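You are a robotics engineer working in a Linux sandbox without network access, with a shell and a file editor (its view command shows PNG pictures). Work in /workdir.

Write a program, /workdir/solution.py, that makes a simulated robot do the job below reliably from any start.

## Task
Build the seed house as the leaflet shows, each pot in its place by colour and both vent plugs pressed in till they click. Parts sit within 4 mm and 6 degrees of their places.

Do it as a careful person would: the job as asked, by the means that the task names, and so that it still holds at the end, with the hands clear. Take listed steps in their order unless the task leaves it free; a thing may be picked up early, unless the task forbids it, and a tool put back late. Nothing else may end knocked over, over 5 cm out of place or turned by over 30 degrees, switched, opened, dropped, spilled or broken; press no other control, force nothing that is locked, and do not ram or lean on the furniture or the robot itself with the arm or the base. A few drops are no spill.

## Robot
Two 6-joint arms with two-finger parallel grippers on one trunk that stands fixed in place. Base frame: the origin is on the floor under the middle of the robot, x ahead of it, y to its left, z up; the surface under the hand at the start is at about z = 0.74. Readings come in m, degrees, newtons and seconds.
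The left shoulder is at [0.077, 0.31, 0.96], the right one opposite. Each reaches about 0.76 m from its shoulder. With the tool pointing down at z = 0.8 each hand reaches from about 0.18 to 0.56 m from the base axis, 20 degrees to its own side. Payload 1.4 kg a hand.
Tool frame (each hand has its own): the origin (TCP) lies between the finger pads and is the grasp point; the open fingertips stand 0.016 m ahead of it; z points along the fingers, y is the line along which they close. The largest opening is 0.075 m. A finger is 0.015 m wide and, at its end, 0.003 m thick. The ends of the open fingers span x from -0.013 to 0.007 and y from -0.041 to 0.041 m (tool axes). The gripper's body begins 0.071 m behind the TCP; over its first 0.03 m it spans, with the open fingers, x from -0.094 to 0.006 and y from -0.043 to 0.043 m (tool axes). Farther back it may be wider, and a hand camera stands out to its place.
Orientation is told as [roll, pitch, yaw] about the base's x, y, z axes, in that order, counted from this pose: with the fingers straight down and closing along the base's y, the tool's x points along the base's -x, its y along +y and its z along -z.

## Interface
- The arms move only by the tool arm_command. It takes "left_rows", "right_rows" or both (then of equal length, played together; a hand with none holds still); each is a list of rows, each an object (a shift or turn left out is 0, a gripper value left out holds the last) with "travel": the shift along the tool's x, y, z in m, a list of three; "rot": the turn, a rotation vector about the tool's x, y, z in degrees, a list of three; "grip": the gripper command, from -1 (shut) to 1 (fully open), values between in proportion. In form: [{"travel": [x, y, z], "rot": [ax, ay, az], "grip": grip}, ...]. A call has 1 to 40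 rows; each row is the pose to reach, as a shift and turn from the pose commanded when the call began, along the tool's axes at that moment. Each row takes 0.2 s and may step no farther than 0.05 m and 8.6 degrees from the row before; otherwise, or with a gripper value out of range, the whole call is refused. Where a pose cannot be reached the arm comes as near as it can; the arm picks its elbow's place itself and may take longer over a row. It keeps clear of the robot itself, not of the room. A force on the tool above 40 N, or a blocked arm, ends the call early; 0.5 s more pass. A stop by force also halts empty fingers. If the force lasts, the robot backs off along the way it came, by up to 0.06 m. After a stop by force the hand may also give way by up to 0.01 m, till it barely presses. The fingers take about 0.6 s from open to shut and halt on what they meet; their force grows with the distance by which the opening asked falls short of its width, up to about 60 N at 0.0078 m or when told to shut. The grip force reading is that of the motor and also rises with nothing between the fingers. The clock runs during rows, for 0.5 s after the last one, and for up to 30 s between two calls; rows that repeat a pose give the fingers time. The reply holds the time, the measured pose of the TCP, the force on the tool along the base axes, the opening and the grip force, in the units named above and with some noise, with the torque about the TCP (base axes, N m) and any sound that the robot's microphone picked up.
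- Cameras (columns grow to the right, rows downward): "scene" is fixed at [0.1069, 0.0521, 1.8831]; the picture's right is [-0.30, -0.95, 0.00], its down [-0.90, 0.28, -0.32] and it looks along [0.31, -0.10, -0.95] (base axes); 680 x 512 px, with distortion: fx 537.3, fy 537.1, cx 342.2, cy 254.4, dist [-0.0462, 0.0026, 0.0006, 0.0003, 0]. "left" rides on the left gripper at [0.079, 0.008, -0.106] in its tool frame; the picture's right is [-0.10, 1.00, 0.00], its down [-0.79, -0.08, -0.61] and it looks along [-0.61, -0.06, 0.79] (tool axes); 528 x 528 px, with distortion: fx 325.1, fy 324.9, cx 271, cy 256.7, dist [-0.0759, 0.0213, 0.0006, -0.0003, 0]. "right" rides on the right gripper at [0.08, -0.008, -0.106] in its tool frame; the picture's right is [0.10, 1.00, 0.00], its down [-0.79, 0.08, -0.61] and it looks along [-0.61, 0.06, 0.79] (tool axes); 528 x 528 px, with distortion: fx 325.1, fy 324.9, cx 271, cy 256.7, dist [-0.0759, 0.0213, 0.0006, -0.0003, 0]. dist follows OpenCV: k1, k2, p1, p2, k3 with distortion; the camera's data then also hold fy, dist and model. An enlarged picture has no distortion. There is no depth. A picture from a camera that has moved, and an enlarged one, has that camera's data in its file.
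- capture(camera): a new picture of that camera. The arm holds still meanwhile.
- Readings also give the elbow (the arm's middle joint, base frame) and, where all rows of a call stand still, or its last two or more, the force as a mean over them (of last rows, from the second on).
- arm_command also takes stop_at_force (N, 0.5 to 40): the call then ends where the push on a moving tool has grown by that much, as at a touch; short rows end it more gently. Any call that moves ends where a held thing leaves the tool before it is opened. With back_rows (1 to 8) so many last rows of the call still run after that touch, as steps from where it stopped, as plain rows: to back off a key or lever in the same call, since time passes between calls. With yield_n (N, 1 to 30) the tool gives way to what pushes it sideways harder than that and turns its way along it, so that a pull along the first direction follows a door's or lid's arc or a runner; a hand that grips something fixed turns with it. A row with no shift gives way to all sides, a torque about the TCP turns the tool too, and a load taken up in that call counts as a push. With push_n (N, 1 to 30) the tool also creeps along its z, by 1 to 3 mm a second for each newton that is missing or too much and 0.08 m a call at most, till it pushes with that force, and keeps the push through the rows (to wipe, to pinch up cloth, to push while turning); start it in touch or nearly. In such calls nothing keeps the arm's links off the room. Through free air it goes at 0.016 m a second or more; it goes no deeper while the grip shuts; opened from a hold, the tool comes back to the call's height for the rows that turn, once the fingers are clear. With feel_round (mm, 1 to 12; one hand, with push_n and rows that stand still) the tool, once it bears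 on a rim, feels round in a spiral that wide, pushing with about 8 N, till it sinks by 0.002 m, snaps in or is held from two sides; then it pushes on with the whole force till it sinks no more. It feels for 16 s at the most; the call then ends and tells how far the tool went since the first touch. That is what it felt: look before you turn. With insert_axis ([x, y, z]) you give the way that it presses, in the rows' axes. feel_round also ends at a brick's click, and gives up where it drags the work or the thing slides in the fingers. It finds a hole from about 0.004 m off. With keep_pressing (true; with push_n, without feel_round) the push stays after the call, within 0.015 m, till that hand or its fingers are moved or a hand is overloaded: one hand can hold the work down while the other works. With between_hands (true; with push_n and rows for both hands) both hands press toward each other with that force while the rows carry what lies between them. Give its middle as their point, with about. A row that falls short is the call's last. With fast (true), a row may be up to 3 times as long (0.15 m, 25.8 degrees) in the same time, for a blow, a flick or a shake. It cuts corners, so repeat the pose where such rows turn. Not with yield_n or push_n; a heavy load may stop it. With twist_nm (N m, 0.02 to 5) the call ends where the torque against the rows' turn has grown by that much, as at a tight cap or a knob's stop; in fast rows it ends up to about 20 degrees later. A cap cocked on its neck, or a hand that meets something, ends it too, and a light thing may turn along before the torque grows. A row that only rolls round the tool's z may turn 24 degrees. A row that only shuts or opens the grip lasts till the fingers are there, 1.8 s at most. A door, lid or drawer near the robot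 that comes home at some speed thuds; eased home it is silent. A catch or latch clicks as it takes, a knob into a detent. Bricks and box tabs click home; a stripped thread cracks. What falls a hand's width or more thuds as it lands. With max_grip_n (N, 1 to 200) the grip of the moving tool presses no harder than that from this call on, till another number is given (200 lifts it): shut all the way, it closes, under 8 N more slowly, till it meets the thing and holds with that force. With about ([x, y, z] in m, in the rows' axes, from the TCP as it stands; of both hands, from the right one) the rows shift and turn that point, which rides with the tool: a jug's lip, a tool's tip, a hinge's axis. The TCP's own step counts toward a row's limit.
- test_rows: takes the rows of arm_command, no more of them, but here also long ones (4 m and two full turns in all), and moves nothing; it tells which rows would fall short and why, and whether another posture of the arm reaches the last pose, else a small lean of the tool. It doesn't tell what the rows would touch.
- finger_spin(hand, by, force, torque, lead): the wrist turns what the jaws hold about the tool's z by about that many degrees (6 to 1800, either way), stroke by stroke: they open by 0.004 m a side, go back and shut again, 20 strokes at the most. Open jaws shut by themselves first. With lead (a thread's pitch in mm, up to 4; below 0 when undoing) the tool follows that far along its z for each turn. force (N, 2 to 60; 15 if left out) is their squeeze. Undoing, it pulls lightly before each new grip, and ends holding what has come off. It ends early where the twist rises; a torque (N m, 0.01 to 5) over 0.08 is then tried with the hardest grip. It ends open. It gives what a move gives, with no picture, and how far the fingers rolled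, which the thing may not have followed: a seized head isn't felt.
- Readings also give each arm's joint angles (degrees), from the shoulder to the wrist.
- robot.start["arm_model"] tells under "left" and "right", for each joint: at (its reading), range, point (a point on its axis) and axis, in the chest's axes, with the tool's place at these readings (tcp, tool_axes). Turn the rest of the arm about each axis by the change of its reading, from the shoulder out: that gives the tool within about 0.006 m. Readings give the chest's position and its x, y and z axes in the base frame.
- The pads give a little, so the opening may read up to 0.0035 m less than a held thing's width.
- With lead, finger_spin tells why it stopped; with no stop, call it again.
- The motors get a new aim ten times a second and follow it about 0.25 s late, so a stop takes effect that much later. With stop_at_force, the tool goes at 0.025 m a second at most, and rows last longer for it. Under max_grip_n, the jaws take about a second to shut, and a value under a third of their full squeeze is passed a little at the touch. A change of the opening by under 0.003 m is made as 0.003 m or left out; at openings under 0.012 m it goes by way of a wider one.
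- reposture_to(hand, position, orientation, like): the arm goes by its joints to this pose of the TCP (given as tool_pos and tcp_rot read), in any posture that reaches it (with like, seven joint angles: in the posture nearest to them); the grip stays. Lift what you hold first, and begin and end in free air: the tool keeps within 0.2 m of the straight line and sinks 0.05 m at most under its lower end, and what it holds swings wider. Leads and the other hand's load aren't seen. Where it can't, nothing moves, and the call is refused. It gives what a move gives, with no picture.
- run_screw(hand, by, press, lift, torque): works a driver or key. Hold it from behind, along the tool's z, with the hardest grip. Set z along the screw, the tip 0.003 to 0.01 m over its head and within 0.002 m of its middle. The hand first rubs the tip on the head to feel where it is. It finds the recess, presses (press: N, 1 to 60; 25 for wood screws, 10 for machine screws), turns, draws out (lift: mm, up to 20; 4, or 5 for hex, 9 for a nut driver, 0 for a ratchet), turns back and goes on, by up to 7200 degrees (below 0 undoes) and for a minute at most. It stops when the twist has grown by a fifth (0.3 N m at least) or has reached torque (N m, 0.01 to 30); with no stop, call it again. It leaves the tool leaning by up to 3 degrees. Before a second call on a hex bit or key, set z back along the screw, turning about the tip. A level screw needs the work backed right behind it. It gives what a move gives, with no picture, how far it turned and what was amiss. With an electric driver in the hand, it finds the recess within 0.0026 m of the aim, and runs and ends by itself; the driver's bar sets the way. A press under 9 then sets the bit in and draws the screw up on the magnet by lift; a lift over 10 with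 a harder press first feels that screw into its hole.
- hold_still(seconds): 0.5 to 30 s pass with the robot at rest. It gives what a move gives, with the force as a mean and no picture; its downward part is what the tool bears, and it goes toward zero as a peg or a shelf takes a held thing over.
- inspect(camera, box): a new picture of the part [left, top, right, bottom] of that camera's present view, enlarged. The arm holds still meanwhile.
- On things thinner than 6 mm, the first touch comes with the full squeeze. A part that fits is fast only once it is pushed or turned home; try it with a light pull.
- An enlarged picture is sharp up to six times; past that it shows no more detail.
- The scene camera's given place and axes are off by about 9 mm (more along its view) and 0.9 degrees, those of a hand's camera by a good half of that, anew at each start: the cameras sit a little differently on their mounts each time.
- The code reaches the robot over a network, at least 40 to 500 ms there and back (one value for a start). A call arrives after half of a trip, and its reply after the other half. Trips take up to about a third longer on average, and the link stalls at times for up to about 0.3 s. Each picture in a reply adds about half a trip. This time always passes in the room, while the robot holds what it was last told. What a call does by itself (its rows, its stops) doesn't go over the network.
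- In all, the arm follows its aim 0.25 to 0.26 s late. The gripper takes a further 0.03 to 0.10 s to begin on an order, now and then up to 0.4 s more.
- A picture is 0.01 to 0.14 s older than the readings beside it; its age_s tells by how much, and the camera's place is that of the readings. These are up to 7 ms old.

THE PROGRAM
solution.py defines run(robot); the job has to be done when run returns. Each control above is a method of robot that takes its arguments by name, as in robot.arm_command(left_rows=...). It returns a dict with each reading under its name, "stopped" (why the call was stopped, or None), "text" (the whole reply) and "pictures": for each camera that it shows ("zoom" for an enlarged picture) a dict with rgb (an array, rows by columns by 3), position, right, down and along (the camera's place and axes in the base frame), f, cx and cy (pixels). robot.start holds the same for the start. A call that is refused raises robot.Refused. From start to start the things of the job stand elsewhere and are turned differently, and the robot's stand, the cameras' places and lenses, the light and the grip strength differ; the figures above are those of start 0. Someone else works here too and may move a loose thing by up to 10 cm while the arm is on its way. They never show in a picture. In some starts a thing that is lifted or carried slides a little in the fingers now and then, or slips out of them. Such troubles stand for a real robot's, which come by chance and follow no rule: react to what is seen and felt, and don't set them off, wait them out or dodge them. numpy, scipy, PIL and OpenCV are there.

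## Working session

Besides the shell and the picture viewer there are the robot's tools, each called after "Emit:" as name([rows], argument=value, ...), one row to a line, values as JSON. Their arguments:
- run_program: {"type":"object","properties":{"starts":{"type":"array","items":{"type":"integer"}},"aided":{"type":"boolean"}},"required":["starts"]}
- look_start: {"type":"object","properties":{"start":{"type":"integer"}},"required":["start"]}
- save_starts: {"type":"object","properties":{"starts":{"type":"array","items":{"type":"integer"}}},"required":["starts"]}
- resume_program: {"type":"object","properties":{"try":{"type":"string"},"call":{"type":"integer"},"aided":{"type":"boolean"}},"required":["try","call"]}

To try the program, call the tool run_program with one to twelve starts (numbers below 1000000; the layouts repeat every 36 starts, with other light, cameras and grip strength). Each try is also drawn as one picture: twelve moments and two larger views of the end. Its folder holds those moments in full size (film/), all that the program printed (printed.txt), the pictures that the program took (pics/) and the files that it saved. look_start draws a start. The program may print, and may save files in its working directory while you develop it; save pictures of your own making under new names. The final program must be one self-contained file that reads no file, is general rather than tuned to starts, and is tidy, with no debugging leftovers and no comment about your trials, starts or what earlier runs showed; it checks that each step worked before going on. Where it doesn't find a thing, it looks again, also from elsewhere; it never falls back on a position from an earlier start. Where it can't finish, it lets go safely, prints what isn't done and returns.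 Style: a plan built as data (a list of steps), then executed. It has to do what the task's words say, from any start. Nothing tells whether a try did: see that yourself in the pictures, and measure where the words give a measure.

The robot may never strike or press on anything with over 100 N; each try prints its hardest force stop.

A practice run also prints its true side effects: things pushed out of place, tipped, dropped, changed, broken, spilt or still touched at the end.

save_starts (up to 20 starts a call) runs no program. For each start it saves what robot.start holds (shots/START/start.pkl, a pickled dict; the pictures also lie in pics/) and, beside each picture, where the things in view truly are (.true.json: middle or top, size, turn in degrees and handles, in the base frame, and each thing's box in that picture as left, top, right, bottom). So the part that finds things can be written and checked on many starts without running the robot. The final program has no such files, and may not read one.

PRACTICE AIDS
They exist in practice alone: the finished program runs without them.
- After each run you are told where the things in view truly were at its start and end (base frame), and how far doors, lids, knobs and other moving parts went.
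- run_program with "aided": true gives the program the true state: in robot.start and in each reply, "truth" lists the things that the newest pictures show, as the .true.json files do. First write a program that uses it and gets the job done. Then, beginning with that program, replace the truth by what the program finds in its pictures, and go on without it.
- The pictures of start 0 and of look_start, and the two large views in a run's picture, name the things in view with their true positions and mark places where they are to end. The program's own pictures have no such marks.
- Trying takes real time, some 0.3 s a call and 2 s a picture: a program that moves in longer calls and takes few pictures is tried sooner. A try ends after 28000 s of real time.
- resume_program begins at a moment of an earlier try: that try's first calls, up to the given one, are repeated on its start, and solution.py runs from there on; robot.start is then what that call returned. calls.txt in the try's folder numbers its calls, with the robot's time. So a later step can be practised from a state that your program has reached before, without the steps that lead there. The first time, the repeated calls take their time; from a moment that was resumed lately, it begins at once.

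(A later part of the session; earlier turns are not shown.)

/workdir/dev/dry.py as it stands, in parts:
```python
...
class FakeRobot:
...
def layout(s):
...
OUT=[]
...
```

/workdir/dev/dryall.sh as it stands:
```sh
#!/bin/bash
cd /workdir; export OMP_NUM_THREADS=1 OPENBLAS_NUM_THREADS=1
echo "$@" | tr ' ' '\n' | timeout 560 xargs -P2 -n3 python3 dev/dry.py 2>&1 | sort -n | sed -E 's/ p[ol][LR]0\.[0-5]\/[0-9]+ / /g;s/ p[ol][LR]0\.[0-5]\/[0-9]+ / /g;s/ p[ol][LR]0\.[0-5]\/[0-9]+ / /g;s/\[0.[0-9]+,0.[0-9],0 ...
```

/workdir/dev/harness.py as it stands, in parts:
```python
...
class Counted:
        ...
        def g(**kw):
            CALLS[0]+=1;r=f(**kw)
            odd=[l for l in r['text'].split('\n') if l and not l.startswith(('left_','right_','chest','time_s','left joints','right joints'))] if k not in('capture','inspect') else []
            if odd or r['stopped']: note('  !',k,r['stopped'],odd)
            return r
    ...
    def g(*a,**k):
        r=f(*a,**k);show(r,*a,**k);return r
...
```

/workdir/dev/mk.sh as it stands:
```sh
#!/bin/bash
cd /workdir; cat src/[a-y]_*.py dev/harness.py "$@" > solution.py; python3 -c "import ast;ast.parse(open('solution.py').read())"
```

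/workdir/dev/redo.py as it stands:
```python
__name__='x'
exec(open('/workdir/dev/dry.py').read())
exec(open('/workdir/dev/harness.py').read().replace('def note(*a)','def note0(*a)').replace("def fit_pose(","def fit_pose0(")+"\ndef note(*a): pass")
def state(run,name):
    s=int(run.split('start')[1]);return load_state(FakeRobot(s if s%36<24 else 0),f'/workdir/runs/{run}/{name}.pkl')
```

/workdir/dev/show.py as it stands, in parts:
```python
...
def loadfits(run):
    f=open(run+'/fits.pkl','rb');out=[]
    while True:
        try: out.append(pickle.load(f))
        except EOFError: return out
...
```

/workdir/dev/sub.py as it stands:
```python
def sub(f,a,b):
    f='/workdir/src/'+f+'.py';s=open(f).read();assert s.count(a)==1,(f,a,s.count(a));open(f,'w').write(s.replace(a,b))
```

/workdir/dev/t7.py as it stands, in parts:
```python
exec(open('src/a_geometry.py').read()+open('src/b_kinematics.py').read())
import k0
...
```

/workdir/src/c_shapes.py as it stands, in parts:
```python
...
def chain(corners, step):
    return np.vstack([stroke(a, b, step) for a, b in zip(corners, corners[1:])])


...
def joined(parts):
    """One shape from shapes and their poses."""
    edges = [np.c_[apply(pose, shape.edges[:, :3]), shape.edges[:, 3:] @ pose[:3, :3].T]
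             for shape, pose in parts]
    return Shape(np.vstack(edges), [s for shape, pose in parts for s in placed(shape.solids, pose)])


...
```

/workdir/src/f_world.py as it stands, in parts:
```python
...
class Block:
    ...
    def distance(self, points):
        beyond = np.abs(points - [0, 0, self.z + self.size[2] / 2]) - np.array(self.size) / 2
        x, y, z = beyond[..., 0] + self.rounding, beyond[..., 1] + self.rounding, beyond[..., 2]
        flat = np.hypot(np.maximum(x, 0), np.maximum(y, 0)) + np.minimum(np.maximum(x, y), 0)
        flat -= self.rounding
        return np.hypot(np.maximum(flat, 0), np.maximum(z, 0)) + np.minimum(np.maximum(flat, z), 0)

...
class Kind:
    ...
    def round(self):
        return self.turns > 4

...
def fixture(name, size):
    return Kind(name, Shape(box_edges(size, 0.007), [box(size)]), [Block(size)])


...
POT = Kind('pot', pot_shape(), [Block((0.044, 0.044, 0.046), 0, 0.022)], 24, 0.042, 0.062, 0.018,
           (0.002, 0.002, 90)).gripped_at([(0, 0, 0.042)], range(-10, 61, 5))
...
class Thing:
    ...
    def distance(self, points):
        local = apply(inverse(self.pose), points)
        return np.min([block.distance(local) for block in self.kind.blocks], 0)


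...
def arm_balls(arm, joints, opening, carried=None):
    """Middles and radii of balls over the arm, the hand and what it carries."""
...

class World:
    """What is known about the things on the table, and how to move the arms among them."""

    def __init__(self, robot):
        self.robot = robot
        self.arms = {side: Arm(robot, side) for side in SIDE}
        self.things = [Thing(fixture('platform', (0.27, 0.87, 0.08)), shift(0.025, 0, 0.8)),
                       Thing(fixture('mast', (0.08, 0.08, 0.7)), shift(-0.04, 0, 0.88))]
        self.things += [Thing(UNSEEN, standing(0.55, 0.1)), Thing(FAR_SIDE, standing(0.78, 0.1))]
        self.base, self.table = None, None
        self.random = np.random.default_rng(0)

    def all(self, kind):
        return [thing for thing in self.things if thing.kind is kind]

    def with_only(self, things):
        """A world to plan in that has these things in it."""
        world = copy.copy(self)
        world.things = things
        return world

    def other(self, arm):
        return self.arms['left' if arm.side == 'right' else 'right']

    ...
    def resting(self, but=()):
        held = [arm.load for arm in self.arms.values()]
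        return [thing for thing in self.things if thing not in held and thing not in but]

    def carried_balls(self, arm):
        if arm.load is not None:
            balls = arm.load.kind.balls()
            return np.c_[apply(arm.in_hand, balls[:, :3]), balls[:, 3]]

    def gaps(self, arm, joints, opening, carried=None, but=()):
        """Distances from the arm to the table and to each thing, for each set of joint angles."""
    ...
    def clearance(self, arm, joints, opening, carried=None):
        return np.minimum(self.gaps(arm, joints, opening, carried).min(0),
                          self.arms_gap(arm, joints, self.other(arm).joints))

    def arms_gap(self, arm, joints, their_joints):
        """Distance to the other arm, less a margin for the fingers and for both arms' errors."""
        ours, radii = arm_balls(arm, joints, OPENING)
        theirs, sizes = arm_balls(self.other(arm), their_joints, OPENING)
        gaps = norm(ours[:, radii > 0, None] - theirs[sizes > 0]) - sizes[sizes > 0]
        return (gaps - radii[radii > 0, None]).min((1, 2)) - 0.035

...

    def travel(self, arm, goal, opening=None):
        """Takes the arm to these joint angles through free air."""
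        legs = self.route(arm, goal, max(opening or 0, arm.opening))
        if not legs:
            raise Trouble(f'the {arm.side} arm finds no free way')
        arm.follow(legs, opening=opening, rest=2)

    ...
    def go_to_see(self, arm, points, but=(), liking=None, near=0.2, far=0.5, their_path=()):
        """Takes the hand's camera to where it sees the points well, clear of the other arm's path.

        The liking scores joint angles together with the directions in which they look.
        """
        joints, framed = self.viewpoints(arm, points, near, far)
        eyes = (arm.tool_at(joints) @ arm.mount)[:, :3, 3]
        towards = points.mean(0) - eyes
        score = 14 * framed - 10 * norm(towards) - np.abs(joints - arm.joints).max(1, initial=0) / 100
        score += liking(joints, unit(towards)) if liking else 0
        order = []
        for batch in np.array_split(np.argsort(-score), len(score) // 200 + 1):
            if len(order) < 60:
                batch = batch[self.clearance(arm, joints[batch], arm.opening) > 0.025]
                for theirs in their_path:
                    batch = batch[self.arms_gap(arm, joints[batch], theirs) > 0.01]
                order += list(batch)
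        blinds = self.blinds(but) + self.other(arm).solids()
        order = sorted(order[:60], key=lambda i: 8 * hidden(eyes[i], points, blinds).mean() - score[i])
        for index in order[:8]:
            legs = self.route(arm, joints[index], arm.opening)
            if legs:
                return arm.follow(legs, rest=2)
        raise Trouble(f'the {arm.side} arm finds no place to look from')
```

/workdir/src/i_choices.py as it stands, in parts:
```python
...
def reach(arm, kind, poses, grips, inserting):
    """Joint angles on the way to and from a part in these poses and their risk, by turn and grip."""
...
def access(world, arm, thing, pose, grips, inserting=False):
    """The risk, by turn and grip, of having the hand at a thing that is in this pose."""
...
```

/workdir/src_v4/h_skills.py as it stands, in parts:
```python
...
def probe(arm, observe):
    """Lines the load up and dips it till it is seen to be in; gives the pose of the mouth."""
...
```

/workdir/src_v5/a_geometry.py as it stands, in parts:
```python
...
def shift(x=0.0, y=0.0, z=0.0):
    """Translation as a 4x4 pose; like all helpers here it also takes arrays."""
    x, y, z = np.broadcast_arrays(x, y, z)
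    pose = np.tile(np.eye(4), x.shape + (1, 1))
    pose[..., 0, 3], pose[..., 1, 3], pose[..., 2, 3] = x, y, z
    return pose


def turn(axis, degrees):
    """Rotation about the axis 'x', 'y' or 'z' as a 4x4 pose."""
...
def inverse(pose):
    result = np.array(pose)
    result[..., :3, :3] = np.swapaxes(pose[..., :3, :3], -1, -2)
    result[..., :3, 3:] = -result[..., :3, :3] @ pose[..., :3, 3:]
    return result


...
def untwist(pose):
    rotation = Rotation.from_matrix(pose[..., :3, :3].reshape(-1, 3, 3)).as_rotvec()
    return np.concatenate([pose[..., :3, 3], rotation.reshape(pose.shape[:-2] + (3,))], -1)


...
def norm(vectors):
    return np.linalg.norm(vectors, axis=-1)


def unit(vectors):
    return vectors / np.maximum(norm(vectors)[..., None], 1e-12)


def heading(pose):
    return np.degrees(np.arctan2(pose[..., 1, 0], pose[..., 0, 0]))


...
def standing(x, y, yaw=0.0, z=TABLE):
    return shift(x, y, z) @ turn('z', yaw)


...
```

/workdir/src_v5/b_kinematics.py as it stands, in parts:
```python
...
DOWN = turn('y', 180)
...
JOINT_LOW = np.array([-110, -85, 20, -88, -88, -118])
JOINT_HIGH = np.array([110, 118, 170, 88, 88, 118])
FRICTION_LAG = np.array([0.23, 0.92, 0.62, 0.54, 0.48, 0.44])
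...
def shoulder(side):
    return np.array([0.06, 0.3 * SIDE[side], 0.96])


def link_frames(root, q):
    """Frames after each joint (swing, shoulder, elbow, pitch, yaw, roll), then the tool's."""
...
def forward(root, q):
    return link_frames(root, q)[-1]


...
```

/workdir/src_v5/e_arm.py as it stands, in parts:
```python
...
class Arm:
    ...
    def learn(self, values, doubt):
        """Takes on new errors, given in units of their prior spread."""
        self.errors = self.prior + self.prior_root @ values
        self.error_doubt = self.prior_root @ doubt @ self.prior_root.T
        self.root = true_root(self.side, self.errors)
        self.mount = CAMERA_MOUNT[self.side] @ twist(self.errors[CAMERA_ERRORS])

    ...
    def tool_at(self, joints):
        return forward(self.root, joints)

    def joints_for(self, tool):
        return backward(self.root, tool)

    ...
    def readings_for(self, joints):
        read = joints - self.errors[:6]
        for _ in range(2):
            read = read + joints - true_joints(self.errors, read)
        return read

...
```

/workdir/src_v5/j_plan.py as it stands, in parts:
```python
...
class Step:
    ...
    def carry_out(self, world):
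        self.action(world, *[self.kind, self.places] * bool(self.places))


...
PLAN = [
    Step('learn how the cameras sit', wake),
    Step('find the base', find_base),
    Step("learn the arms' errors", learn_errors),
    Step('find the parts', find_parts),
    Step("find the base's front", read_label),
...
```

Emit:
run_program(starts=[45])

```text
start 45: the program ran to its end; ended at 45 s after 400 calls; force stops 0; side effects: none; picture: runs/036_start45/film.png
truly, at the start (base frame, m): seed house base middle [0.412, 0.085, 0.754], turned -89.0 degrees; seedling pot middle [0.27, 0.253, 0.763], turned -1.0 degrees; seedling pot middle [0.418, 0.27, 0.763], turned 154.0 degrees; seedling pot middle [0.263, 0.338, 0.763], turned -17.0 degrees; seedling pot middle [0.411, 0.363, 0.763], turned 85.0 degrees; seedling pot middle [0.349, 0.33, 0.763], turned 90.0 degrees; seedling pot middle [0.252, 0.161, 0.763], turned -149.0 degrees; corner post middle [0.467, -0.29, 0.808], turned -67.0 degrees; corner post middle [0.515, -0.27, 0.808], turned -67.0 degrees; corner post middle [0.419, -0.31, 0.808], turned -67.0 degrees; corner post middle [0.371, -0.33, 0.808], turned -67.0 degrees; long pane middle [0.524, -0.188, 0.796], turned 1.0 degrees; long pane middle [0.523, -0.152, 0.796], turned 1.0 degrees; short pane middle [0.523, -0.116, 0.796], turned 1.0 degrees; short pane middle [0.522, -0.08, 0.796], turned 1.0 degrees; seed house roof middle [0.468, 0.564, 0.758], turned -138.0 degrees
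truly, at the end (base frame, m): seed house base middle [0.412, 0.085, 0.754], turned -89.0 degrees; seedling pot middle [0.27, 0.253, 0.763], turned -1.0 degrees; seedling pot middle [0.418, 0.27, 0.763], turned 154.0 degrees; seedling pot middle [0.263, 0.338, 0.763], turned -17.0 degrees; seedling pot middle [0.411, 0.363, 0.763], turned 85.0 degrees; seedling pot middle [0.349, 0.33, 0.763], turned 90.0 degrees; seedling pot middle [0.252, 0.161, 0.763], turned -149.0 degrees; corner post middle [0.467, -0.29, 0.808], turned -67.0 degrees; corner post middle [0.515, -0.27, 0.808], turned -67.0 degrees; corner post middle [0.419, -0.31, 0.808], turned -67.0 degrees; corner post middle [0.371, -0.33, 0.808], turned -67.0 degrees; long pane middle [0.524, -0.188, 0.796], turned 1.0 degrees; long pane middle [0.523, -0.152, 0.796], turned 1.0 degrees; short pane middle [0.523, -0.116, 0.796], turned 1.0 degrees; short pane middle [0.522, -0.08, 0.796], turned 1.0 degrees; seed house roof middle [0.468, 0.564, 0.758], turned -138.0 degrees
400
every row is in reach
["left hand would fall short: row 34 (row 34: the arm would meet the robot's body; short by 0.005 m and 1.0 degrees; no clear posture reaches the last pose from here; it does with the tool turned by [19.0, 14.0, 18.0] degrees about the base axes)", "left hand would fall short: row 33, 34 (row 33: the arm would meet the robot's body; short by 0.012 m and 1.0 degrees; no clear posture reaches the last pose from here; it does with the tool turned by [-1.0, 30.0, 0.0] degrees about the base axes)"]
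```

```bash
cd /workdir && cat > dev/t48.py <<'E'
exec(open('/workdir/dev/redo.py').read())
import re
W=World(FakeRobot(0));W.things=W.things[:2];out=pickle.load(open('runs/036_start45/probe.pkl','rb'))
free=[];hit=[]
for side,path,text in out:
    arm=W.arms[side];arm.learn(np.zeros(18),np.eye(18));arm.root=shoulder(side)
    m=re.search(r'\(row (\d+): ([^;]*)',text)
    if m and 'body' in m.group(2):
        i=int(m.group(1))-1;q=path[i];mid,rad=arm_balls(arm,q[None],.075);d=np.array([t.distance(mid[0])-rad for t in W.things])
        t,b=np.unravel_index(d.argmin(),d.shape);hit.append(1)
        print(side[0],i,q.round().astype(int).tolist(),'gap %.0f'%(d.min()*1e3),W.things[t],b-len(rad),mid[0,b].round(2),'elbow',link_frames(arm.root,q)[2][:3,3].round(2))
    elif not m: free.append(W.gaps(arm,path[-1:],.075)[1:].min())
    else: print(m.group(2))
print(len(hit),len(free),np.percentile(free,[0,5,25,50]))
E
python3 dev/t48.py | sort | head -70
```

```text
27 359 [-0.01  0.01  0.04  0.04]
joint 4 at its end (1 is at the shoulder)
joint 4 at its end (1 is at the shoulder)
l 30 [-17, -31, 138, 66, -1, 12] gap 31 platform -145 [0.15 0.24 0.91] elbow [-0.05  0.33  1.19]
l 30 [54, 9, 135, 78, 35, -9] gap 7 platform -99 [0.13 0.43 0.89] elbow [0.1  0.35 1.22]
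l 31 [27, 8, 139, 71, -5, -16] gap -11 platform -150 [0.15 0.28 0.87] elbow [0.11 0.33 1.22]
l 32 [-7, -30, 139, 78, -1, -97] gap 36 platform -90 [0.13 0.24 0.92] elbow [-0.05  0.31  1.19]
l 32 [29, 3, 142, 70, -14, -30] gap 0 platform -90 [0.11 0.29 0.88] elbow [0.09 0.32 1.22]
l 33 [-14, 2, 140, 76, 24, -100] gap -1 platform -86 [0.1  0.31 0.88] elbow [0.09 0.29 1.22]
l 33 [-37, -32, 141, 50, 3, 3] gap 32 platform -145 [0.18 0.17 0.9 ] elbow [-0.04  0.37  1.18]
l 33 [-40, -24, 146, 83, 28, -44] gap 8 platform -149 [0.12 0.3  0.89] elbow [-0.01  0.36  1.2 ]
l 33 [-58, -20, 134, 83, -34, 10] gap 38 platform -4 [0.07 0.28 0.96] elbow [0.02 0.36 1.21]
l 33 [-63, -19, 149, 54, 37, -99] gap -7 platform -61 [0.15 0.22 0.87] elbow [0.03 0.36 1.21]
l 33 [-64, -34, 140, 70, -4, -57] gap 31 platform -89 [0.08 0.21 0.91] elbow [0.   0.41 1.18]
l 33 [56, 20, 130, 50, -29, 91] gap -2 platform -91 [0.16 0.43 0.86] elbow [0.12 0.39 1.21]
r 29 [-5, -14, 136, 72, 38, -2] gap 33 platform -147 [ 0.16 -0.23  0.91] elbow [ 0.01 -0.3   1.22]
r 30 [-6, -23, 138, 67, 38, -32] gap 38 platform -4 [ 0.08 -0.3   0.96] elbow [-0.02 -0.29  1.2 ]
r 31 [-43, -16, 135, 68, -33, 21] gap 19 platform -85 [ 0.12 -0.43  0.9 ] elbow [ 0.02 -0.26  1.21]
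r 32 [-2, -25, 144, 69, 32, 90] gap 38 platform -4 [ 0.08 -0.3   0.96] elbow [-0.03 -0.3   1.2 ]
r 32 [18, -26, 139, 74, 0, 34] gap 23 platform -89 [ 0.15 -0.21  0.9 ] elbow [-0.03 -0.33  1.2 ]
r 32 [40, -3, 142, 79, 41, 78] gap 26 platform -28 [ 0.15 -0.18  0.93] elbow [ 0.06 -0.3   1.22]
r 33 [-35, 9, 135, 77, -18, -6] gap 12 platform -89 [ 0.09 -0.35  0.89] elbow [ 0.11 -0.33  1.22]
r 33 [-43, 41, 119, 63, -29, -76] gap 3 platform -37 [ 0.16 -0.44  0.85] elbow [ 0.2  -0.43  1.16]
r 33 [12, 52, 122, 67, -31, 93] gap -6 platform -127 [ 0.15 -0.32  0.81] elbow [ 0.28 -0.25  1.12]
r 33 [26, 56, 108, 72, 24, -60] gap -1 platform -79 [ 0.15 -0.2   0.8 ] elbow [ 0.28 -0.19  1.11]
r 33 [27, -4, 145, 77, -33, -73] gap 31 platform -30 [ 0.2  -0.26  0.92] elbow [ 0.06 -0.3   1.22]
r 33 [36, -11, 135, 83, 27, -89] gap 4 platform -145 [ 0.14 -0.2   0.88] elbow [ 0.04 -0.32  1.22]
r 33 [5, 46, 126, 56, 18, -26] gap -6 platform -67 [ 0.15 -0.23  0.81] elbow [ 0.27 -0.28  1.14]
r 33 [59, 52, 96, 70, 0, -26] gap -4 platform -39 [ 0.16 -0.01  0.81] elbow [ 0.18 -0.11  1.12]
r 33 [66, -25, 139, 74, -5, -108] gap 16 platform -149 [ 0.16 -0.16  0.9 ] elbow [ 0.02 -0.38  1.2 ]
the arm would meet the other arm
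the arm would meet the other arm
the arm would meet the other arm
the arm would meet the other arm
the arm would meet the other arm
the arm would meet the other arm
the arm would meet the other arm
the arm would meet the other arm
the arm would meet the other arm
the arm would meet the other arm
the arm would meet the other arm
the arm would meet the other arm
```

```bash
cd /workdir && cat > dev/t49.py <<'E'
exec(open('/workdir/dev/redo.py').read())
exec(open('/workdir/dev/show.py').read().split("if __name__")[0].split('\n',1)[1])
W=state('034_start45','s161');F=loadfits('runs/034_start45');arm=W.arms['left']
for i in (104,106,108,110):
    q=arm.joints_for(F[i]['pics'][0]['pose']@inverse(arm.mount));mid,rad=arm_balls(arm,q[None],.045);d=np.array([t.distance(mid[0])-rad for t in W.things[:2]]);t,b=np.unravel_index(d.argmin(),d.shape)
    print(i,F[i]['kind'],q.round(),d.min(1),b-len(rad),mid[0,b],'tool',arm.tool_at(q)[:3,3],arm.tool_at(q)[:3,0],'errs',arm.errors[:6].round(1))
    qr=arm.readings_for(q);arm2=copy.copy(arm);arm2.root=shoulder('left');mid,rad=arm_balls(arm2,qr[None],.045);print('   by readings',np.array([t.distance(mid[0])-rad for t in W.things[:2]]).min(1))
E
python3 dev/t49.py; sed -n '/ 161 TAKE/,/ 178 /p' runs/034_start45/trace.txt | grep "obs\|dip" | cut -c1-120
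```

```text
104 pot [ 70.  30. 103.  47.  -0.  -5.] [0.03 0.24] -4 [0.08 0.31 0.96] tool [0.19 0.6  0.82] [-0.26 -0.97  0.01] errs [-0.1  0.1  0.1  3.6  2.1  2. ]
   by readings [0.04 0.24]
106 pot [-68.  44.  81.  56.   2.  80.] [0.01 0.12] -30 [ 0.19 -0.1   0.89] tool [ 0.28 -0.08  0.82] [0.85 0.53 0.03] errs [-0.1  0.1  0.1  3.6  2.1  2. ]
   by readings [0.01 0.11]
108 pot [-68.  44.  82.  53.   1.  80.] [0.01 0.12] -30 [ 0.19 -0.1   0.88] tool [ 0.28 -0.09  0.81] [0.85 0.53 0.02] errs [-0.1  0.1  0.1  3.6  2.1  2. ]
   by readings [0.   0.11]
110 pot [-68.  44.  82.  52.   1.  80.] [0.01 0.12] -30 [ 0.19 -0.1   0.88] tool [ 0.28 -0.09  0.81] [0.85 0.53 0.02] errs [-0.1  0.1  0.1  3.6  2.1  2. ]
   by readings [0.   0.11]
 171    obs [-2.1 -1.7 17.1  0.2  0.7  0.1] new [-0.   0.   0.2] miss [-4.7 -2.1  0. ] 
 174    obs [ 0.8 -0.8  7.5  0.1 -0.6 -0.6] new [ 0.  -0.3 -0.1] miss [-1.2 -1.  -0. ] 
 176    obs [ 1.8 -0.7  7.7  0.1 -1.  -0.6] new [-0.  0.  0.] miss [-0.7 -0.9 -0. ] 
```

```bash
cd /workdir && python3 - <<'E'
exec(open('/workdir/dev/sub.py').read())
sub('b_kinematics','JOINT_HIGH = np.array([110, 118, 170, 88, 88, 118])','JOINT_HIGH = np.array([110, 118, 135, 88, 88, 118])  # folded further, the hand meets the shoulder')
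sub('f_world',"fixture('platform', (0.27, 0.87, 0.08))","fixture('platform', (0.286, 0.886, 0.088))")
E
dev/dryall.sh $(seq 0 17)
```

```text
0 poL0.0/0>T BASER(0.50,-0.01,17)>(0.35,-0.04,-0) t13 poR0.1/25 loR0.1/25 loR0.0/15 shR0.2/30 shR0.0/10 roL0.2/15fr0.88 t21
1 poL0.0/0>T poL0.1/10>T BASER(0.46,0.05,91)>(0.38,0.04,20) t13 poR0.0/10 loR0.2/30 loR0.0/20 shL0.2/35 shR0.1/20 roL0.1/15 plL0.6/50 t22
2 poL0.0/0>T BASER(0.49,0.03,87)>(0.37,-0.00,10) t13 poR1.1/30 loR0.3/25 loR0.0/15 shL0.2/35 shR0.0/15 roL0.1/15 t21
3 BASER(0.52,0.07,4)>(0.35,-0.04,90) t10 poR0.1/25 loR0.1/25 loR0.1/20 shR0.1/30 shR0.2/20 roL0.1/20fr0.88 t17
4 BASER(0.41,0.04,98)>(0.35,0.02,20) t12 poR0.1/20 loR0.2/15 loR0.8/25 shL0.1/30 shR0.1/10 roL0.1/15 t20
5 BASER(0.47,0.00,90)>(0.37,-0.04,10) t10 poR0.1/25 !!!heir sockets: the right arm finds no free way t14
6 BASEL(0.44,0.01,90)>(0.34,-0.02,100) t10 poR0.0/5 loR0.2/30 loR0.1/15 shR0.1/25 shR0.0/15 roL0.1/15fr0.75 t17
7 poL0.0/15>T BASER(0.43,-0.05,87)>(0.35,-0.06,90) t12 poL0.6/10 loR0.1/25 loR0.1/10 shR0.1/25 shR0.0/10 roL0.1/15fr0.88 plL0.7/50 t20
8 BASEL(0.43,0.07,-1)>(0.38,0.06,20) t8 poR0.0/15 loR0.1/20 loR0.2/35 shL0.1/30 shR0.1/20 roL0.1/10 t16
9 poL0.1/10>T BASEL(0.42,0.09,92)>(0.32,-0.02,90) t14 poR0.8/55 loR0.1/25 loR0.1/15 shR0.1/15 shR0.2/30 roL0.0/15fr0.88 t22
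10 poR0.1/5>T BASER(0.50,-0.07,10)>(0.38,-0.06,-10) t15 poR0.1/15 loR0.1/30 loR0.0/15 shR0.1/35 shR0.0/15 roL0.1/20 t23
11 poL0.0/0>T BASEL(0.51,0.09,92)>(0.43,0.08,100) t9 poR0.1/25 loR0.1/30 loL0.3/40 shR0.1/25 shL0.2/30 roL0.1/15fr0.88 t16
12 poL0.0/0>T poR0.1/20>T BASER(0.36,0.00,90)>(0.35,-0.00,20) t10 poR0.6/30 poR0.7/10 loR0.7/25 loR0.1/10 shR0.1/10 shL0.2/40 roL0.2/20 !!! the roof on: the left arm finds no free way t17
13 BASER(0.33,0.09,93)>(0.38,0.08,30) t9 poR0.0/5 loR0.2/35 loR0.1/25 shR0.1/25 shL0.2/30 roL0.1/15 plL0.6/45 t17
14 poL0.0/10>T BASEL(0.43,-0.01,96)>(0.34,-0.02,90) t12 poR0.1/25 loR0.1/25 loR0.0/15 shR0.3/30 shR0.0/10 roL0.0/15fr0.88 t20
15 t2 poR0.6/35 poR0.7/50 poR0.2/20>T loR0.9/35 loLinf/25 !!!ong panes in: no hand can take the part to its place t7
16 BASEL(0.50,-0.01,164)>(0.35,-0.04,180) t10 poR0.1/15 loR0.1/25 loR0.0/15 shR0.3/30 shR0.0/10 roL0.1/15fr0.88 t18
17 BASER(0.31,-0.03,-0)>(0.35,-0.04,0) t13 poR0.8/35 loR0.1/25 loR0.0/15 shR0.2/35 shR0.0/10 roL0.1/15fr0.88 t21
```

```bash
cd /workdir && dev/dryall.sh $(seq 18 35)
```

```text
18 poL0.0/0>T BASEL(0.49,0.14,91)>(0.38,0.12,40) t7 poR0.2/45 loR0.1/30fr0.88 loR0.2/35fr0.88 shL0.1/25 shL0.1/20 roL0.1/35fr0.88 t16
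19 poR0.1/30>T BASEL(0.44,0.16,9)>(0.32,0.14,-0) t7 poR0.0/10 !!!heir sockets: the right arm finds no free way t10
20 BASEL(0.46,0.09,-2)>(0.38,0.08,30) t8 poR0.2/45 loR0.1/25 loR0.2/35 shL0.1/25 shR0.1/25 roL0.5/35 t15
21 BASER(0.28,0.04,10)>(0.34,0.02,10) t10 poL1.1/10 poR0.7/55>T loR0.4/25 loR0.1/15 shL0.1/30 shR0.0/15 roL0.1/10 t20
22 BASEL(0.47,0.09,4)>(0.38,0.06,30) t8 poR0.1/30 loR0.2/30 loR0.1/25 shL0.1/30fr0.88 shR0.1/25 roL0.4/20 t16
23 poL0.0/5>T BASER(0.51,-0.02,90)>(0.37,-0.04,90) t10 poR0.1/25 loR0.1/30 loR0.1/15 shR0.1/30 shR0.0/15 roL0.1/20fr0.88 t17
24 poL0.0/5>T BASEL(0.50,0.15,92)>(0.40,0.14,30) t14 poR0.1/0 loL0.2/30 loL0.1/15 shL0.1/20 shL0.0/10 roL0.0/10 t22
25 BASEL(0.37,0.11,-179)>(0.37,0.06,-160) t8 poLinf/10 !!! row of pots: no hand can take the part to its place t9
26 poR0.0/10>T BASER(0.47,0.04,-95)>(0.37,0.02,-170) t10 poR0.1/5 loR0.3/30 loR0.0/15 shL0.2/35 shR0.0/15 roL0.0/15 t19
27 poL0.0/5>T poR0.0/0>T BASER(0.55,-0.06,-92)>(0.35,-0.08,-80) t19 poR0.1/15 loR0.3/30 loR0.1/10 shR0.1/20 shR0.0/10 roL0.0/20 t27
28 poL0.0/0>T BASER(0.50,0.05,-98)>(0.37,-0.00,-170) t10 poR0.0/5 loR0.2/25 loR0.0/15 shL0.2/35 shR0.0/15 roL0.1/20fr0.88 t17
29 BASEL(0.39,0.01,-1)>(0.35,0.02,20) t10 poR0.6/20 loR0.3/25fr0.88 loR0.0/15 shL0.2/35fr0.88 shR0.1/15 roL0.1/10fr0.88 t18
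30 poR0.0/15>T BASER(0.42,-0.00,-93)>(0.32,-0.02,-80) t14 poR1.2/45 loR0.3/25 loR0.0/10 shR0.1/25 shR0.0/10 roL0.1/10 t23
31 poR0.5/10>T BASER(0.40,-0.06,-179)>(0.34,-0.04,-180) t14 poR0.7/10 poR1.0/45 loR0.1/25 loR0.0/10 shR0.1/30 shR0.0/10 roL0.2/10 t23
32 BASEL(0.46,0.10,-89)>(0.32,-0.00,-90) t9 poR0.1/25 !!!heir sockets: the right arm finds no free way t13
33 t4 poL0.6/10 loR0.2/30 loL0.6/45 shR0.1/25 shL0.1/25 roL0.1/15fr0.88 t12
34 poR0.1/5>T BASER(0.46,-0.00,-90)>(0.37,-0.02,-160) t13 poR0.1/15 loR0.1/20 loR0.1/15 shL0.3/45 shR0.1/10 roL0.1/20fr0.88 t21
35 BASEL(0.49,-0.01,164)>(0.37,-0.04,180) t15 poR0.1/25 loR0.1/25 loR0.0/15 shR0.2/40 shR0.0/15 roL0.1/20fr0.88 t23
```

```bash
cd /workdir && cat > dev/t50.py <<'E'
__name__='x'
exec(open('/workdir/dev/dry.py').read())
_route=World.route
def route(self,arm,goal,opening):
    r=_route(self,arm,goal,opening)
    if not r:
        c=self.carried_balls(arm);q=np.array([arm.joints,goal]);g=self.gaps(arm,q,opening,c);names=['table']+[str(t) for t in self.resting()]
        print('NOWAY',arm.side,arm.load,q.round(),arm.tool_at(q)[:,:3,3],[(names[i],round(g[i,j],3)) for j,i in enumerate(g.argmin(0))],self.arms_gap(arm,q,self.other(arm).joints))
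        p=np.linspace(q[0],q[1],12);g=self.gaps(arm,p,opening,c);print([(names[i],int(g[i,j]*1e3)) for j,i in enumerate(g.argmin(0))])
    return r
World.route=route
for s in map(int,sys.argv[1:]):
    W=layout(s);OUT.clear()
    try:
        for step in PLAN[5:]: step.carry_out(W)
    except Trouble as t: print(s,t,OUT[-3:])
E
export OMP_NUM_THREADS=1 OPENBLAS_NUM_THREADS=1; (python3 dev/t50.py 5 12 > /tmp/a.txt 2>&1 & python3 dev/t50.py 19 32 > /tmp/b.txt 2>&1; wait); cat /tmp/a.txt /tmp/b.txt
```

```text
NOWAY right post [[  -5.   43.   68.   67.  -10. -100.]
 [  32.   21.  102.   66.    4.   22.]] [[ 0.512 -0.412  0.891]
 [ 0.275 -0.132  0.893]] [('holder', np.float64(0.02)), ('base', np.float64(0.02))] [0.499 0.366]
[('holder', 19), ('holder', 19), ('platform', 28), ('long pane', 0), ('long pane', -1), ('long pane', -1), ('short pane', 0), ('short pane', -1), ('short pane', 0), ('short pane', 8), ('base', 19), ('base', 19)]
5 the right arm finds no free way ['poR0.0/15', 'poR0.1/25', 'poR0.1/10']
NOWAY left roof [[ 49.  28. 118.  51. -12. -36.]
 [-59.  27.  90.  59.  20. 102.]] [[ 0.254  0.437  0.812]
 [ 0.35  -0.     0.922]] [('platform', np.float64(0.008)), ('post', np.float64(0.02))] [0.512 0.207]
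[('platform', 7), ('platform', 12), ('platform', 15), ('platform', 20), ('platform', 28), ('platform', 28), ('platform', 28), ('post', 8), ('long pane', 0), ('long pane', 1), ('post', 7), ('post', 20)]
12 the left arm finds no free way ['shR0.1/10[0.31,0.3,0.0]', 'shL0.2/40[0.45,0.3,0.0]', 'roL0.2/20']
NOWAY right post [[ 5. 33. 81. 56.  1. -6.]
 [65. 30. 85. 61. -9. 65.]] [[ 0.466 -0.269  0.891]
 [ 0.215  0.065  0.893]] [('holder', np.float64(0.02)), ('base', np.float64(0.02))] [0.488 0.151]
[('holder', 19), ('holder', 21), ('platform', 28), ('rack', 23), ('long pane', 0), ('long pane', -1), ('short pane', 0), ('short pane', -1), ('short pane', 17), ('base', 21), ('base', 19), ('base', 20)]
19 the right arm finds no free way ['poL0.2/5', 'poR0.1/25', 'poR0.0/10']
NOWAY right post [[ -8.  48.  59.  72.  10.  96.]
 [ 55.  18. 106.  64.  -6. -35.]] [[ 0.539 -0.294  0.891]
 [ 0.245 -0.105  0.893]] [('holder', np.float64(0.02)), ('base', np.float64(0.02))] [0.5   0.255]
[('holder', 19), ('holder', 20), ('long pane', 0), ('long pane', -1), ('long pane', 3), ('base', 19), ('base', 18), ('yellow pot', 17), ('base', 19), ('orange pot', 6), ('orange pot', 13), ('base', 20)]
32 the right arm finds no free way ['poR0.0/10', 'poR0.1/25', 'poR0.2/10']
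```

```bash
cd /workdir && python3 - <<'E'
s=open('dev/t50.py').read()
s=s.replace("        p=np.linspace(q[0],q[1],12);g=self.gaps(arm,p,opening,c);print([(names[i],int(g[i,j]*1e3)) for j,i in enumerate(g.argmin(0))])",
"""        for h in (.09,.13):
          u=np.clip(arm.joints_for(shift(z=h)@arm.tool_at(q)),JOINT_LOW+5,JOINT_HIGH-5);print(u.round().tolist())
          for a,b in ((q[0],u[0]),(u[0],u[1]),(u[1],q[1])):
            p=np.linspace(a,b,9);g=self.gaps(arm,p,opening,c);print('   ',*[names[i][:7]+str(int(g[i,j]*1e3)) for j,i in enumerate(g.argmin(0))])""")
open('dev/t50.py','w').write(s)
E
export OMP_NUM_THREADS=1 OPENBLAS_NUM_THREADS=1; (python3 dev/t50.py 5 12 > /tmp/a.txt 2>&1 & python3 dev/t50.py 19 32 > /tmp/b.txt 2>&1; wait); cat /tmp/a.txt /tmp/b.txt | cut -c1-140
```

```text
NOWAY right post [[  -5.   43.   68.   67.  -10. -100.]
 [  32.   21.  102.   66.    4.   22.]] [[ 0.512 -0.412  0.891]
 [ 0.275 -0.132  0.893]] [('holder', np.float64(0.02)), ('base', np.float64(0.02))] [0.499 0.366]
[[-5.0, 44.0, 45.0, 83.0, -10.0, -100.0], [32.0, 18.0, 85.0, 83.0, 4.0, 22.0]]
    holder19 post25 post19 post14 post9 post5 post1 post-1 post9
    post9 post26 platfor28 platfor28 platfor28 platfor28 short p27 platfor28 platfor28
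    platfor28 platfor28 platfor28 platfor28 platfor28 yellow 27 yellow 21 yellow 19 base19
[[-5.0, 56.0, 25.0, 83.0, -10.0, -100.0], [32.0, 19.0, 75.0, 83.0, 4.0, 22.0]]
    holder19 post14 post-1 post-6 post-9 post1 post11 post23 platfor28
    platfor28 platfor28 platfor28 platfor28 platfor28 platfor28 platfor28 platfor28 platfor28
    platfor28 platfor28 platfor28 platfor28 platfor28 platfor28 yellow 20 yellow 13 base19
5 the right arm finds no free way ['poR0.0/15', 'poR0.1/25', 'poR0.1/10']
NOWAY left roof [[ 49.  28. 118.  51. -12. -36.]
 [-59.  27.  90.  59.  20. 102.]] [[ 0.254  0.437  0.812]
 [ 0.35  -0.     0.922]] [('platform', np.float64(0.008)), ('post', np.float64(0.02))] [0.512 0.207]
[[49.0, 17.0, 109.0, 70.0, -12.0, -36.0], [-59.0, 26.0, 71.0, 79.0, 20.0, 102.0]]
    platfor7 platfor-3 platfor-8 platfor-8 platfor-8 platfor-8 platfor-8 platfor-9 platfor-10
    platfor-10 platfor-26 platfor-3 platfor28 platfor28 platfor28 platfor28 platfor28 platfor28
    platfor28 platfor28 platfor28 platfor28 platfor28 platfor28 platfor28 platfor28 post20
[[49.0, 14.0, 103.0, 79.0, -12.0, -36.0], [-59.0, 28.0, 58.0, 83.0, 20.0, 102.0]]
    platfor7 platfor-7 platfor-7 platfor-6 platfor-5 platfor-6 platfor-6 platfor5 platfor21
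    platfor21 platfor11 platfor10 platfor28 platfor28 platfor28 platfor28 platfor28 platfor28
    platfor28 platfor28 platfor28 platfor28 platfor28 platfor28 platfor28 platfor28 post20
12 the left arm finds no free way ['shR0.1/10[0.31,0.3,0.0]', 'shL0.2/40[0.45,0.3,0.0]', 'roL0.2/20']
NOWAY right post [[ 5. 33. 81. 56.  1. -6.]
 [65. 30. 85. 61. -9. 65.]] [[ 0.466 -0.269  0.891]
 [ 0.215  0.065  0.893]] [('holder', np.float64(0.02)), ('base', np.float64(0.02))] [0.488 0.151]
[[5.0, 33.0, 60.0, 77.0, 1.0, -6.0], [65.0, 30.0, 65.0, 81.0, -9.0, 65.0]]
    holder19 platfor28 platfor28 post28 post27 post28 platfor28 platfor28 platfor28
    platfor28 platfor28 platfor28 platfor28 platfor28 platfor28 platfor28 platfor28 platfor28
    platfor28 platfor28 platfor28 platfor28 platfor28 platfor28 yellow 24 yellow 21 base20
[[5.0, 37.0, 45.0, 83.0, 1.0, -6.0], [65.0, 33.0, 51.0, 83.0, -9.0, 65.0]]
    holder19 post23 post15 post9 post4 post1 post15 platfor28 platfor28
    platfor28 platfor28 platfor28 platfor28 platfor28 platfor28 platfor28 platfor28 platfor28
    platfor28 platfor28 platfor28 platfor28 platfor28 platfor28 yellow 25 yellow 15 base20
19 the right arm finds no free way ['poL0.2/5', 'poR0.1/25', 'poR0.0/10']
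NOWAY right post [[ -8.  48.  59.  72.  10.  96.]
 [ 55.  18. 106.  64.  -6. -35.]] [[ 0.539 -0.294  0.891]
 [ 0.245 -0.105  0.893]] [('holder', np.float64(0.02)), ('base', np.float64(0.02))] [0.5   0.255]
[[-8.0, 56.0, 25.0, 83.0, 10.0, 96.0], [55.0, 14.0, 90.0, 83.0, -6.0, -35.0]]
    holder19 post17 post4 post-6 post-5 post-6 post-1 post9 post19
    post19 platfor28 platfor28 platfor28 platfor28 platfor28 platfor28 platfor28 platfor28
    platfor28 platfor28 platfor28 platfor28 platfor28 platfor28 orange 23 orange 21 base20
[[-8.0, 57.0, 25.0, 83.0, 10.0, 96.0], [55.0, 15.0, 80.0, 83.0, -6.0, -35.0]]
    holder19 post17 post4 post-6 post-4 post-6 post-2 post6 post16
    post16 platfor28 platfor28 platfor28 platfor28 platfor28 platfor28 platfor28 platfor28
    platfor28 platfor28 platfor28 platfor28 platfor28 platfor28 orange 21 orange 14 base20
32 the right arm finds no free way ['poR0.0/10', 'poR0.1/25', 'poR0.2/10']
```

```bash
cd /workdir && python3 - <<'E'
exec(open('/workdir/dev/sub.py').read())
s=open('src/f_world.py').read();a=s.index('    def route(');b=s.index('    def travel(')
s=s[:a]+'''    def route(self, arm, goal, opening, effort=900):
        """Straight joint paths that lead to the goal and keep clear of everything, or None."""
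        start, carried = arm.joints, self.carried_balls(arm)
        ends = self.clearance(arm, np.array([start, goal]), opening, carried)

        def safe(first, second):
            path = joint_line(first, second)
            tips = arm.tool_at(path)[:, :3, 3]
            wanted = np.min([end + 0.15 * norm(tips - arm.tool_at(joints)[:3, 3]) - 0.003
                             for end, joints in zip(ends, (start, goal))], 0)
            return all((self.clearance(arm, path[offset::4], opening, carried)
                        > np.minimum(wanted, 0.022)[offset::4]).all()
                       for offset in range(min(4, len(path))))

        for corners in itertools.chain(simple_ways(arm, start, goal),
                                       grown_ways(arm, start, goal, safe, self.random, effort)):
            if all(map(safe, corners, corners[1:])):
                return list(map(joint_line, corners, corners[1:]))
        return None

'''+s[b:]
s=s.replace('''class World:
''','''def joint_line(first, second):
    count = int(np.abs(second - first) @ [0.5, 0.5, 0.4, 0.3, 0.3, 0.15] / 1.2) + 3
    return np.linspace(first, second, count)


def lifted(arm, joints, height, stray=0.0):
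    """Joint angles with the hand higher up, drawn in where it would not reach."""
    pose = shift(z=height) @ arm.tool_at(joints)
    inward = unit((arm.root - pose[:3, 3]) * [1, 1, 0])
    options = arm.joints_for(shift(*np.outer(inward, [0, 0.03, 0.06, 0.1])) @ pose)
    return np.clip(options[np.argmax(options[:, 2] > 30)] + stray, JOINT_LOW + 5, JOINT_HIGH - 5)


def simple_ways(arm, start, goal):
    """Corners of ways that go straight, or up and over."""
    yield [start, goal]
    for height in (0.04, 0.08, 0.13, 0.19):
        up, middle, over = (lifted(arm, q, height) for q in (start, (start + goal) / 2, goal))
        for between in ([up], [over], [middle], [up, over]):
            yield [start, *between, goal]


def grown_ways(arm, start, goal, safe, random, effort):
    """Corners of ways found by growing safe chains of moves from both ends till they can be joined."""
    trees = [[start]], [[goal]]
    for tree in itertools.islice(itertools.cycle(trees), effort):
        moves = tree[random.integers(len(tree))]
        stray = random.normal(size=6) * random.uniform(0, 10)
        corner = lifted(arm, moves[-1], random.uniform(0, 0.09), stray)
        if len(moves) < 5 and safe(moves[-1], corner):
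            tree.append([*moves, corner])
            if safe(trees[0][-1][-1], trees[1][-1][-1]):
                corners = trees[0][-1] + trees[1][-1][::-1]
                for index in range(len(corners) - 2, 0, -1):
                    if safe(corners[index - 1], corners[index + 1]):
                        del corners[index]
                yield corners


class World:
''')
s=s.replace("legs = self.route(arm, joints[index], arm.opening)","legs = self.route(arm, joints[index], arm.opening, effort=150)")
open('src/f_world.py','w').write(s)
t=open('dev/t50.py').read().replace('def route(self,arm,goal,opening):\n    r=_route(self,arm,goal,opening)','def route(self,arm,goal,opening,effort=900):\n    t0=time.time();r=_route(self,arm,goal,opening,effort)\n    if time.time()-t0>.7: print("slow",round(time.time()-t0,1),r and len(r))')
open('dev/t50.py','w').write(t)
E
export OMP_NUM_THREADS=1 OPENBLAS_NUM_THREADS=1; (python3 dev/t50.py 5 12 > /tmp/a.txt 2>&1 & python3 dev/t50.py 19 32 > /tmp/b.txt 2>&1; wait); cat /tmp/a.txt /tmp/b.txt | cut -c1-140
cat > dev/t51.py <<'E'
__name__='x'
exec(open('/workdir/dev/dry.py').read())
W=layout(15);jobs=[(s.kind,[p for _,p in s.places]) for s in PLAN if s.places and not s.kind.round]
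fixed=[t for t in W.resting([W.base]) if not t.kind.round];w=W.with_only(fixed)
print(W.base.pose[:2,3],heading(W.base.pose))
for k,_ in jobs:
    for t in W.all(k): print(k.name,t.pose[:2,3],heading(t.pose).round(),[access(w,a,t,t.pose,k.grips).min().round(2) for a in W.arms.values()])
W=layout(25);PLAN[5].carry_out(W)
for t in W.all(POT): print(t,t.pose[:2,3],[access(W,a,t,t.pose,POT.grips).min().round(2) for a in W.arms.values()])
E
python3 dev/t51.py
```

```text
[0.537 0.059] 175.16617589649564
post [ 0.572 -0.372] 173.0 [np.float64(inf), np.float64(0.2)]
post [ 0.521 -0.366] 173.0 [np.float64(inf), np.float64(0.05)]
post [ 0.469 -0.36 ] 173.0 [np.float64(inf), np.float64(0.01)]
post [ 0.417 -0.354] 173.0 [np.float64(inf), np.float64(0.0)]
long pane [ 0.472 -0.237] 19.0 [np.float64(inf), np.float64(0.01)]
long pane [ 0.461 -0.203] 19.0 [np.float64(inf), np.float64(0.02)]
short pane [ 0.449 -0.168] 19.0 [np.float64(inf), np.float64(0.02)]
short pane [ 0.437 -0.134] 19.0 [np.float64(inf), np.float64(0.01)]
roof [0.584 0.52 ] 127.0 [np.float64(0.01), np.float64(inf)]
blue pot [0.354 0.407] [np.float64(0.0), np.float64(inf)]
yellow pot [0.435 0.358] [np.float64(0.0), np.float64(inf)]
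orange pot [0.387 0.276] [np.float64(0.0), np.float64(0.0)]
blue pot [0.272 0.39 ] [np.float64(0.09), np.float64(inf)]
orange pot [0.279 0.254] [np.float64(0.13), np.float64(0.0)]
yellow pot [0.194 0.289] [np.float64(inf), np.float64(inf)]
```

```bash
cd /workdir && cat > dev/t48.py <<'E'
exec(open('/workdir/dev/redo.py').read())
import re
W=World(FakeRobot(0));W.things=W.things[:2];out=pickle.load(open('runs/036_start45/probe.pkl','rb'))
def own(arm,q):
    mid,rad=arm_balls(arm,q,.075);col=np.array([arm.root+[0,0,z] for z in(-.06,-.03,0,.03)])
    d=norm(mid[:,:-14,None]-col)-rad[:-14,None]
    u=norm(mid[:,:-14,None]-mid[:,None,-4:])-rad[:-14,None]
    return d.min((1,2)),u.min((1,2))
free=[];hit=[]
for side,path,text in out:
    arm=W.arms[side];arm.learn(np.zeros(18),np.eye(18));arm.root=shoulder(side)
    m=re.search(r'\(row (\d+): ([^;]*)',text)
    if m and 'body' in m.group(2):
        i=int(m.group(1))-1;hit.append([W.gaps(arm,path[i:i+1],.075)[1:].min(),*np.ravel(own(arm,path[i:i+1])),path[i,2]/1e3]);free+=list(np.c_[W.gaps(arm,path[:i-1],.075)[1:].min(0),*own(arm,path[:i-1]),path[:i-1,2]/1e3])
    elif not m: free+=list(np.c_[W.gaps(arm,path,.075)[1:].min(0),*own(arm,path),path[:,2]/1e3])
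hit=np.array(hit)*1e3;free=np.array(free)*1e3
print(hit[hit[:,0]>0].round());print(np.percentile(free,[0,.1,.5,1,2],axis=0).round())
JOINT_HIGH[2]=170;W=layout(25);arm=W.arms['left'];t=W.all(POT)[-1];j,c=reach(arm,POT,t.pose,POT.grips,False);c=access(W,arm,t,t.pose,POT.grips)
for k in np.argsort(c.ravel())[:60:6]:
    a,b=np.unravel_index(k,c.shape);print(c[a,b].round(2),j[0,a,b].round(),np.array(own(arm,j[:,a,b])).min(1))
E
python3 dev/t48.py
```

```text
[[ 28.  54.  39. 139.]
 [ 23.  62.  47. 140.]
 [ 30.  70.  35. 134.]
 [ 23.  39.  33. 138.]
 [ 21.  41.  40. 141.]
 [ 30.  40.  42. 138.]
 [ 15.  56.  37. 139.]
 [ 18.  70.  51. 142.]
 [  7.  64.  48. 139.]
 [ 11.  51.  40. 135.]
 [  4.  47.  43. 135.]
 [ 23.  65.  39. 136.]
 [ 30.  73.  54. 144.]
 [ 19.  54.  38. 145.]]
[[-20.  53.  41.  36.]
 [-11.  71.  54.  44.]
 [  0.  89.  73.  54.]
 [ 11. 104.  86.  59.]
 [ 26. 125. 104.  64.]]
0.52 [ -3.  12. 146.  32.  -1.  -3.] [0.06 0.04]
inf [ -8.   2. 155.  24.  -0.   7.] [0.04 0.02]
inf [  1. -27. 174.  11. -13.  29.] [0.03 0.05]
inf [ 47. -32. 188.   6. -53.  67.] [0.02 0.  ]
inf [ -8. -10. 163.  17.  -4.  22.] [0.04 0.03]
inf [ 17. -27. 176.  13. -30.  57.] [0.05 0.04]
inf [-33. -62. 187.  21.  32. -39.] [ 0.01 -0.01]
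inf [ -0.   1. 155.  24.   0. -15.] [0.05 0.03]
inf [-15. -35. 178.  10.  14. -26.] [0.02 0.03]
inf [ -26. -160.  183.  105.   21.  -16.] [-0.02 -0.03]
```

```bash
cd /workdir && sed -i 's/^JOINT_HIGH = .*/JOINT_HIGH = np.array([110, 118, 170, 88, 88, 118])/' src/b_kinematics.py && cat > dev/t1.py <<'E'
def run(robot):
    W=World(robot);W.things=W.things[:2];out=[]
    pot=Thing(POT,standing(.194,.289));W.things.append(pot)
    grips=np.array([shift(z=.042)@turn('y',-l)@DOWN for l in range(-40,61,10)])
    for side,arm in W.arms.items():
        arm.learn(np.zeros(18),np.eye(18));root=arm.root=shoulder(side);q0=arm.read;T0=forward(root,q0)
        j,c=reach(arm,POT,pot.pose,grips,False)
        for a,b in zip(*np.nonzero(np.isfinite(c))):
            q=j[0,a,b];g=W.gaps(arm,j[:,a,b],.062,but=[pot]).min()
            if g<-.03: continue
            mid=np.array([q[0]*.6,20,70,50,0,q[5]*.7]);path=np.vstack([np.linspace(q0,mid,11)[1:],np.linspace(mid,j[1,a,b],21)[1:],np.linspace(j[1,a,b],q,6)[1:]])
            steps=untwist(inverse(T0)@forward(root,path))
            try: r=robot.test_rows(**{side+'_rows':[{'travel':s[:3].tolist(),'rot':np.degrees(s[3:]).tolist()} for s in steps]})
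            except robot.Refused as e: print(e);continue
            out.append((side,path,r['text'],a,b,g))
    pickle.dump(out,open('probe.pkl','wb'));print(len(out))
E
dev/mk.sh dev/t1.py
```

```text
(no output)
```

Emit:
run_program(starts=[25])

```text
start 25: the program ran to its end; ended at 6 s after 92 calls; force stops 0; side effects: none; picture: runs/037_start25/film.png
truly, at the start (base frame, m): seed house base middle [0.37, 0.107, 0.754], turned -179.0 degrees; seedling pot middle [0.276, 0.383, 0.763], turned 105.0 degrees; seedling pot middle [0.388, 0.275, 0.763], turned -26.0 degrees; seedling pot middle [0.195, 0.287, 0.763], turned -175.0 degrees; seedling pot middle [0.436, 0.356, 0.763], turned 31.0 degrees; seedling pot middle [0.358, 0.4, 0.763], turned 75.0 degrees; seedling pot middle [0.28, 0.252, 0.763], turned 173.0 degrees; corner post middle [0.439, -0.263, 0.808], turned -74.0 degrees; corner post middle [0.489, -0.249, 0.808], turned -74.0 degrees; corner post middle [0.389, -0.277, 0.808], turned -74.0 degrees; corner post middle [0.339, -0.291, 0.808], turned -74.0 degrees; long pane middle [0.478, -0.167, 0.796], turned 3.0 degrees; long pane middle [0.476, -0.131, 0.796], turned 3.0 degrees; short pane middle [0.474, -0.095, 0.796], turned 3.0 degrees; short pane middle [0.472, -0.059, 0.796], turned 3.0 degrees; seed house roof middle [0.373, 0.595, 0.758], turned -147.0 degrees
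truly, at the end (base frame, m): seed house base middle [0.37, 0.107, 0.754], turned -179.0 degrees; seedling pot middle [0.276, 0.383, 0.763], turned 105.0 degrees; seedling pot middle [0.388, 0.275, 0.763], turned -26.0 degrees; seedling pot middle [0.195, 0.287, 0.763], turned -175.0 degrees; seedling pot middle [0.436, 0.356, 0.763], turned 31.0 degrees; seedling pot middle [0.358, 0.4, 0.763], turned 75.0 degrees; seedling pot middle [0.28, 0.252, 0.763], turned 173.0 degrees; corner post middle [0.439, -0.263, 0.808], turned -74.0 degrees; corner post middle [0.489, -0.249, 0.808], turned -74.0 degrees; corner post middle [0.389, -0.277, 0.808], turned -74.0 degrees; corner post middle [0.339, -0.291, 0.808], turned -74.0 degrees; long pane middle [0.478, -0.167, 0.796], turned 3.0 degrees; long pane middle [0.476, -0.131, 0.796], turned 3.0 degrees; short pane middle [0.474, -0.095, 0.796], turned 3.0 degrees; short pane middle [0.472, -0.059, 0.796], turned 3.0 degrees; seed house roof middle [0.373, 0.595, 0.758], turned -147.0 degrees
92
```

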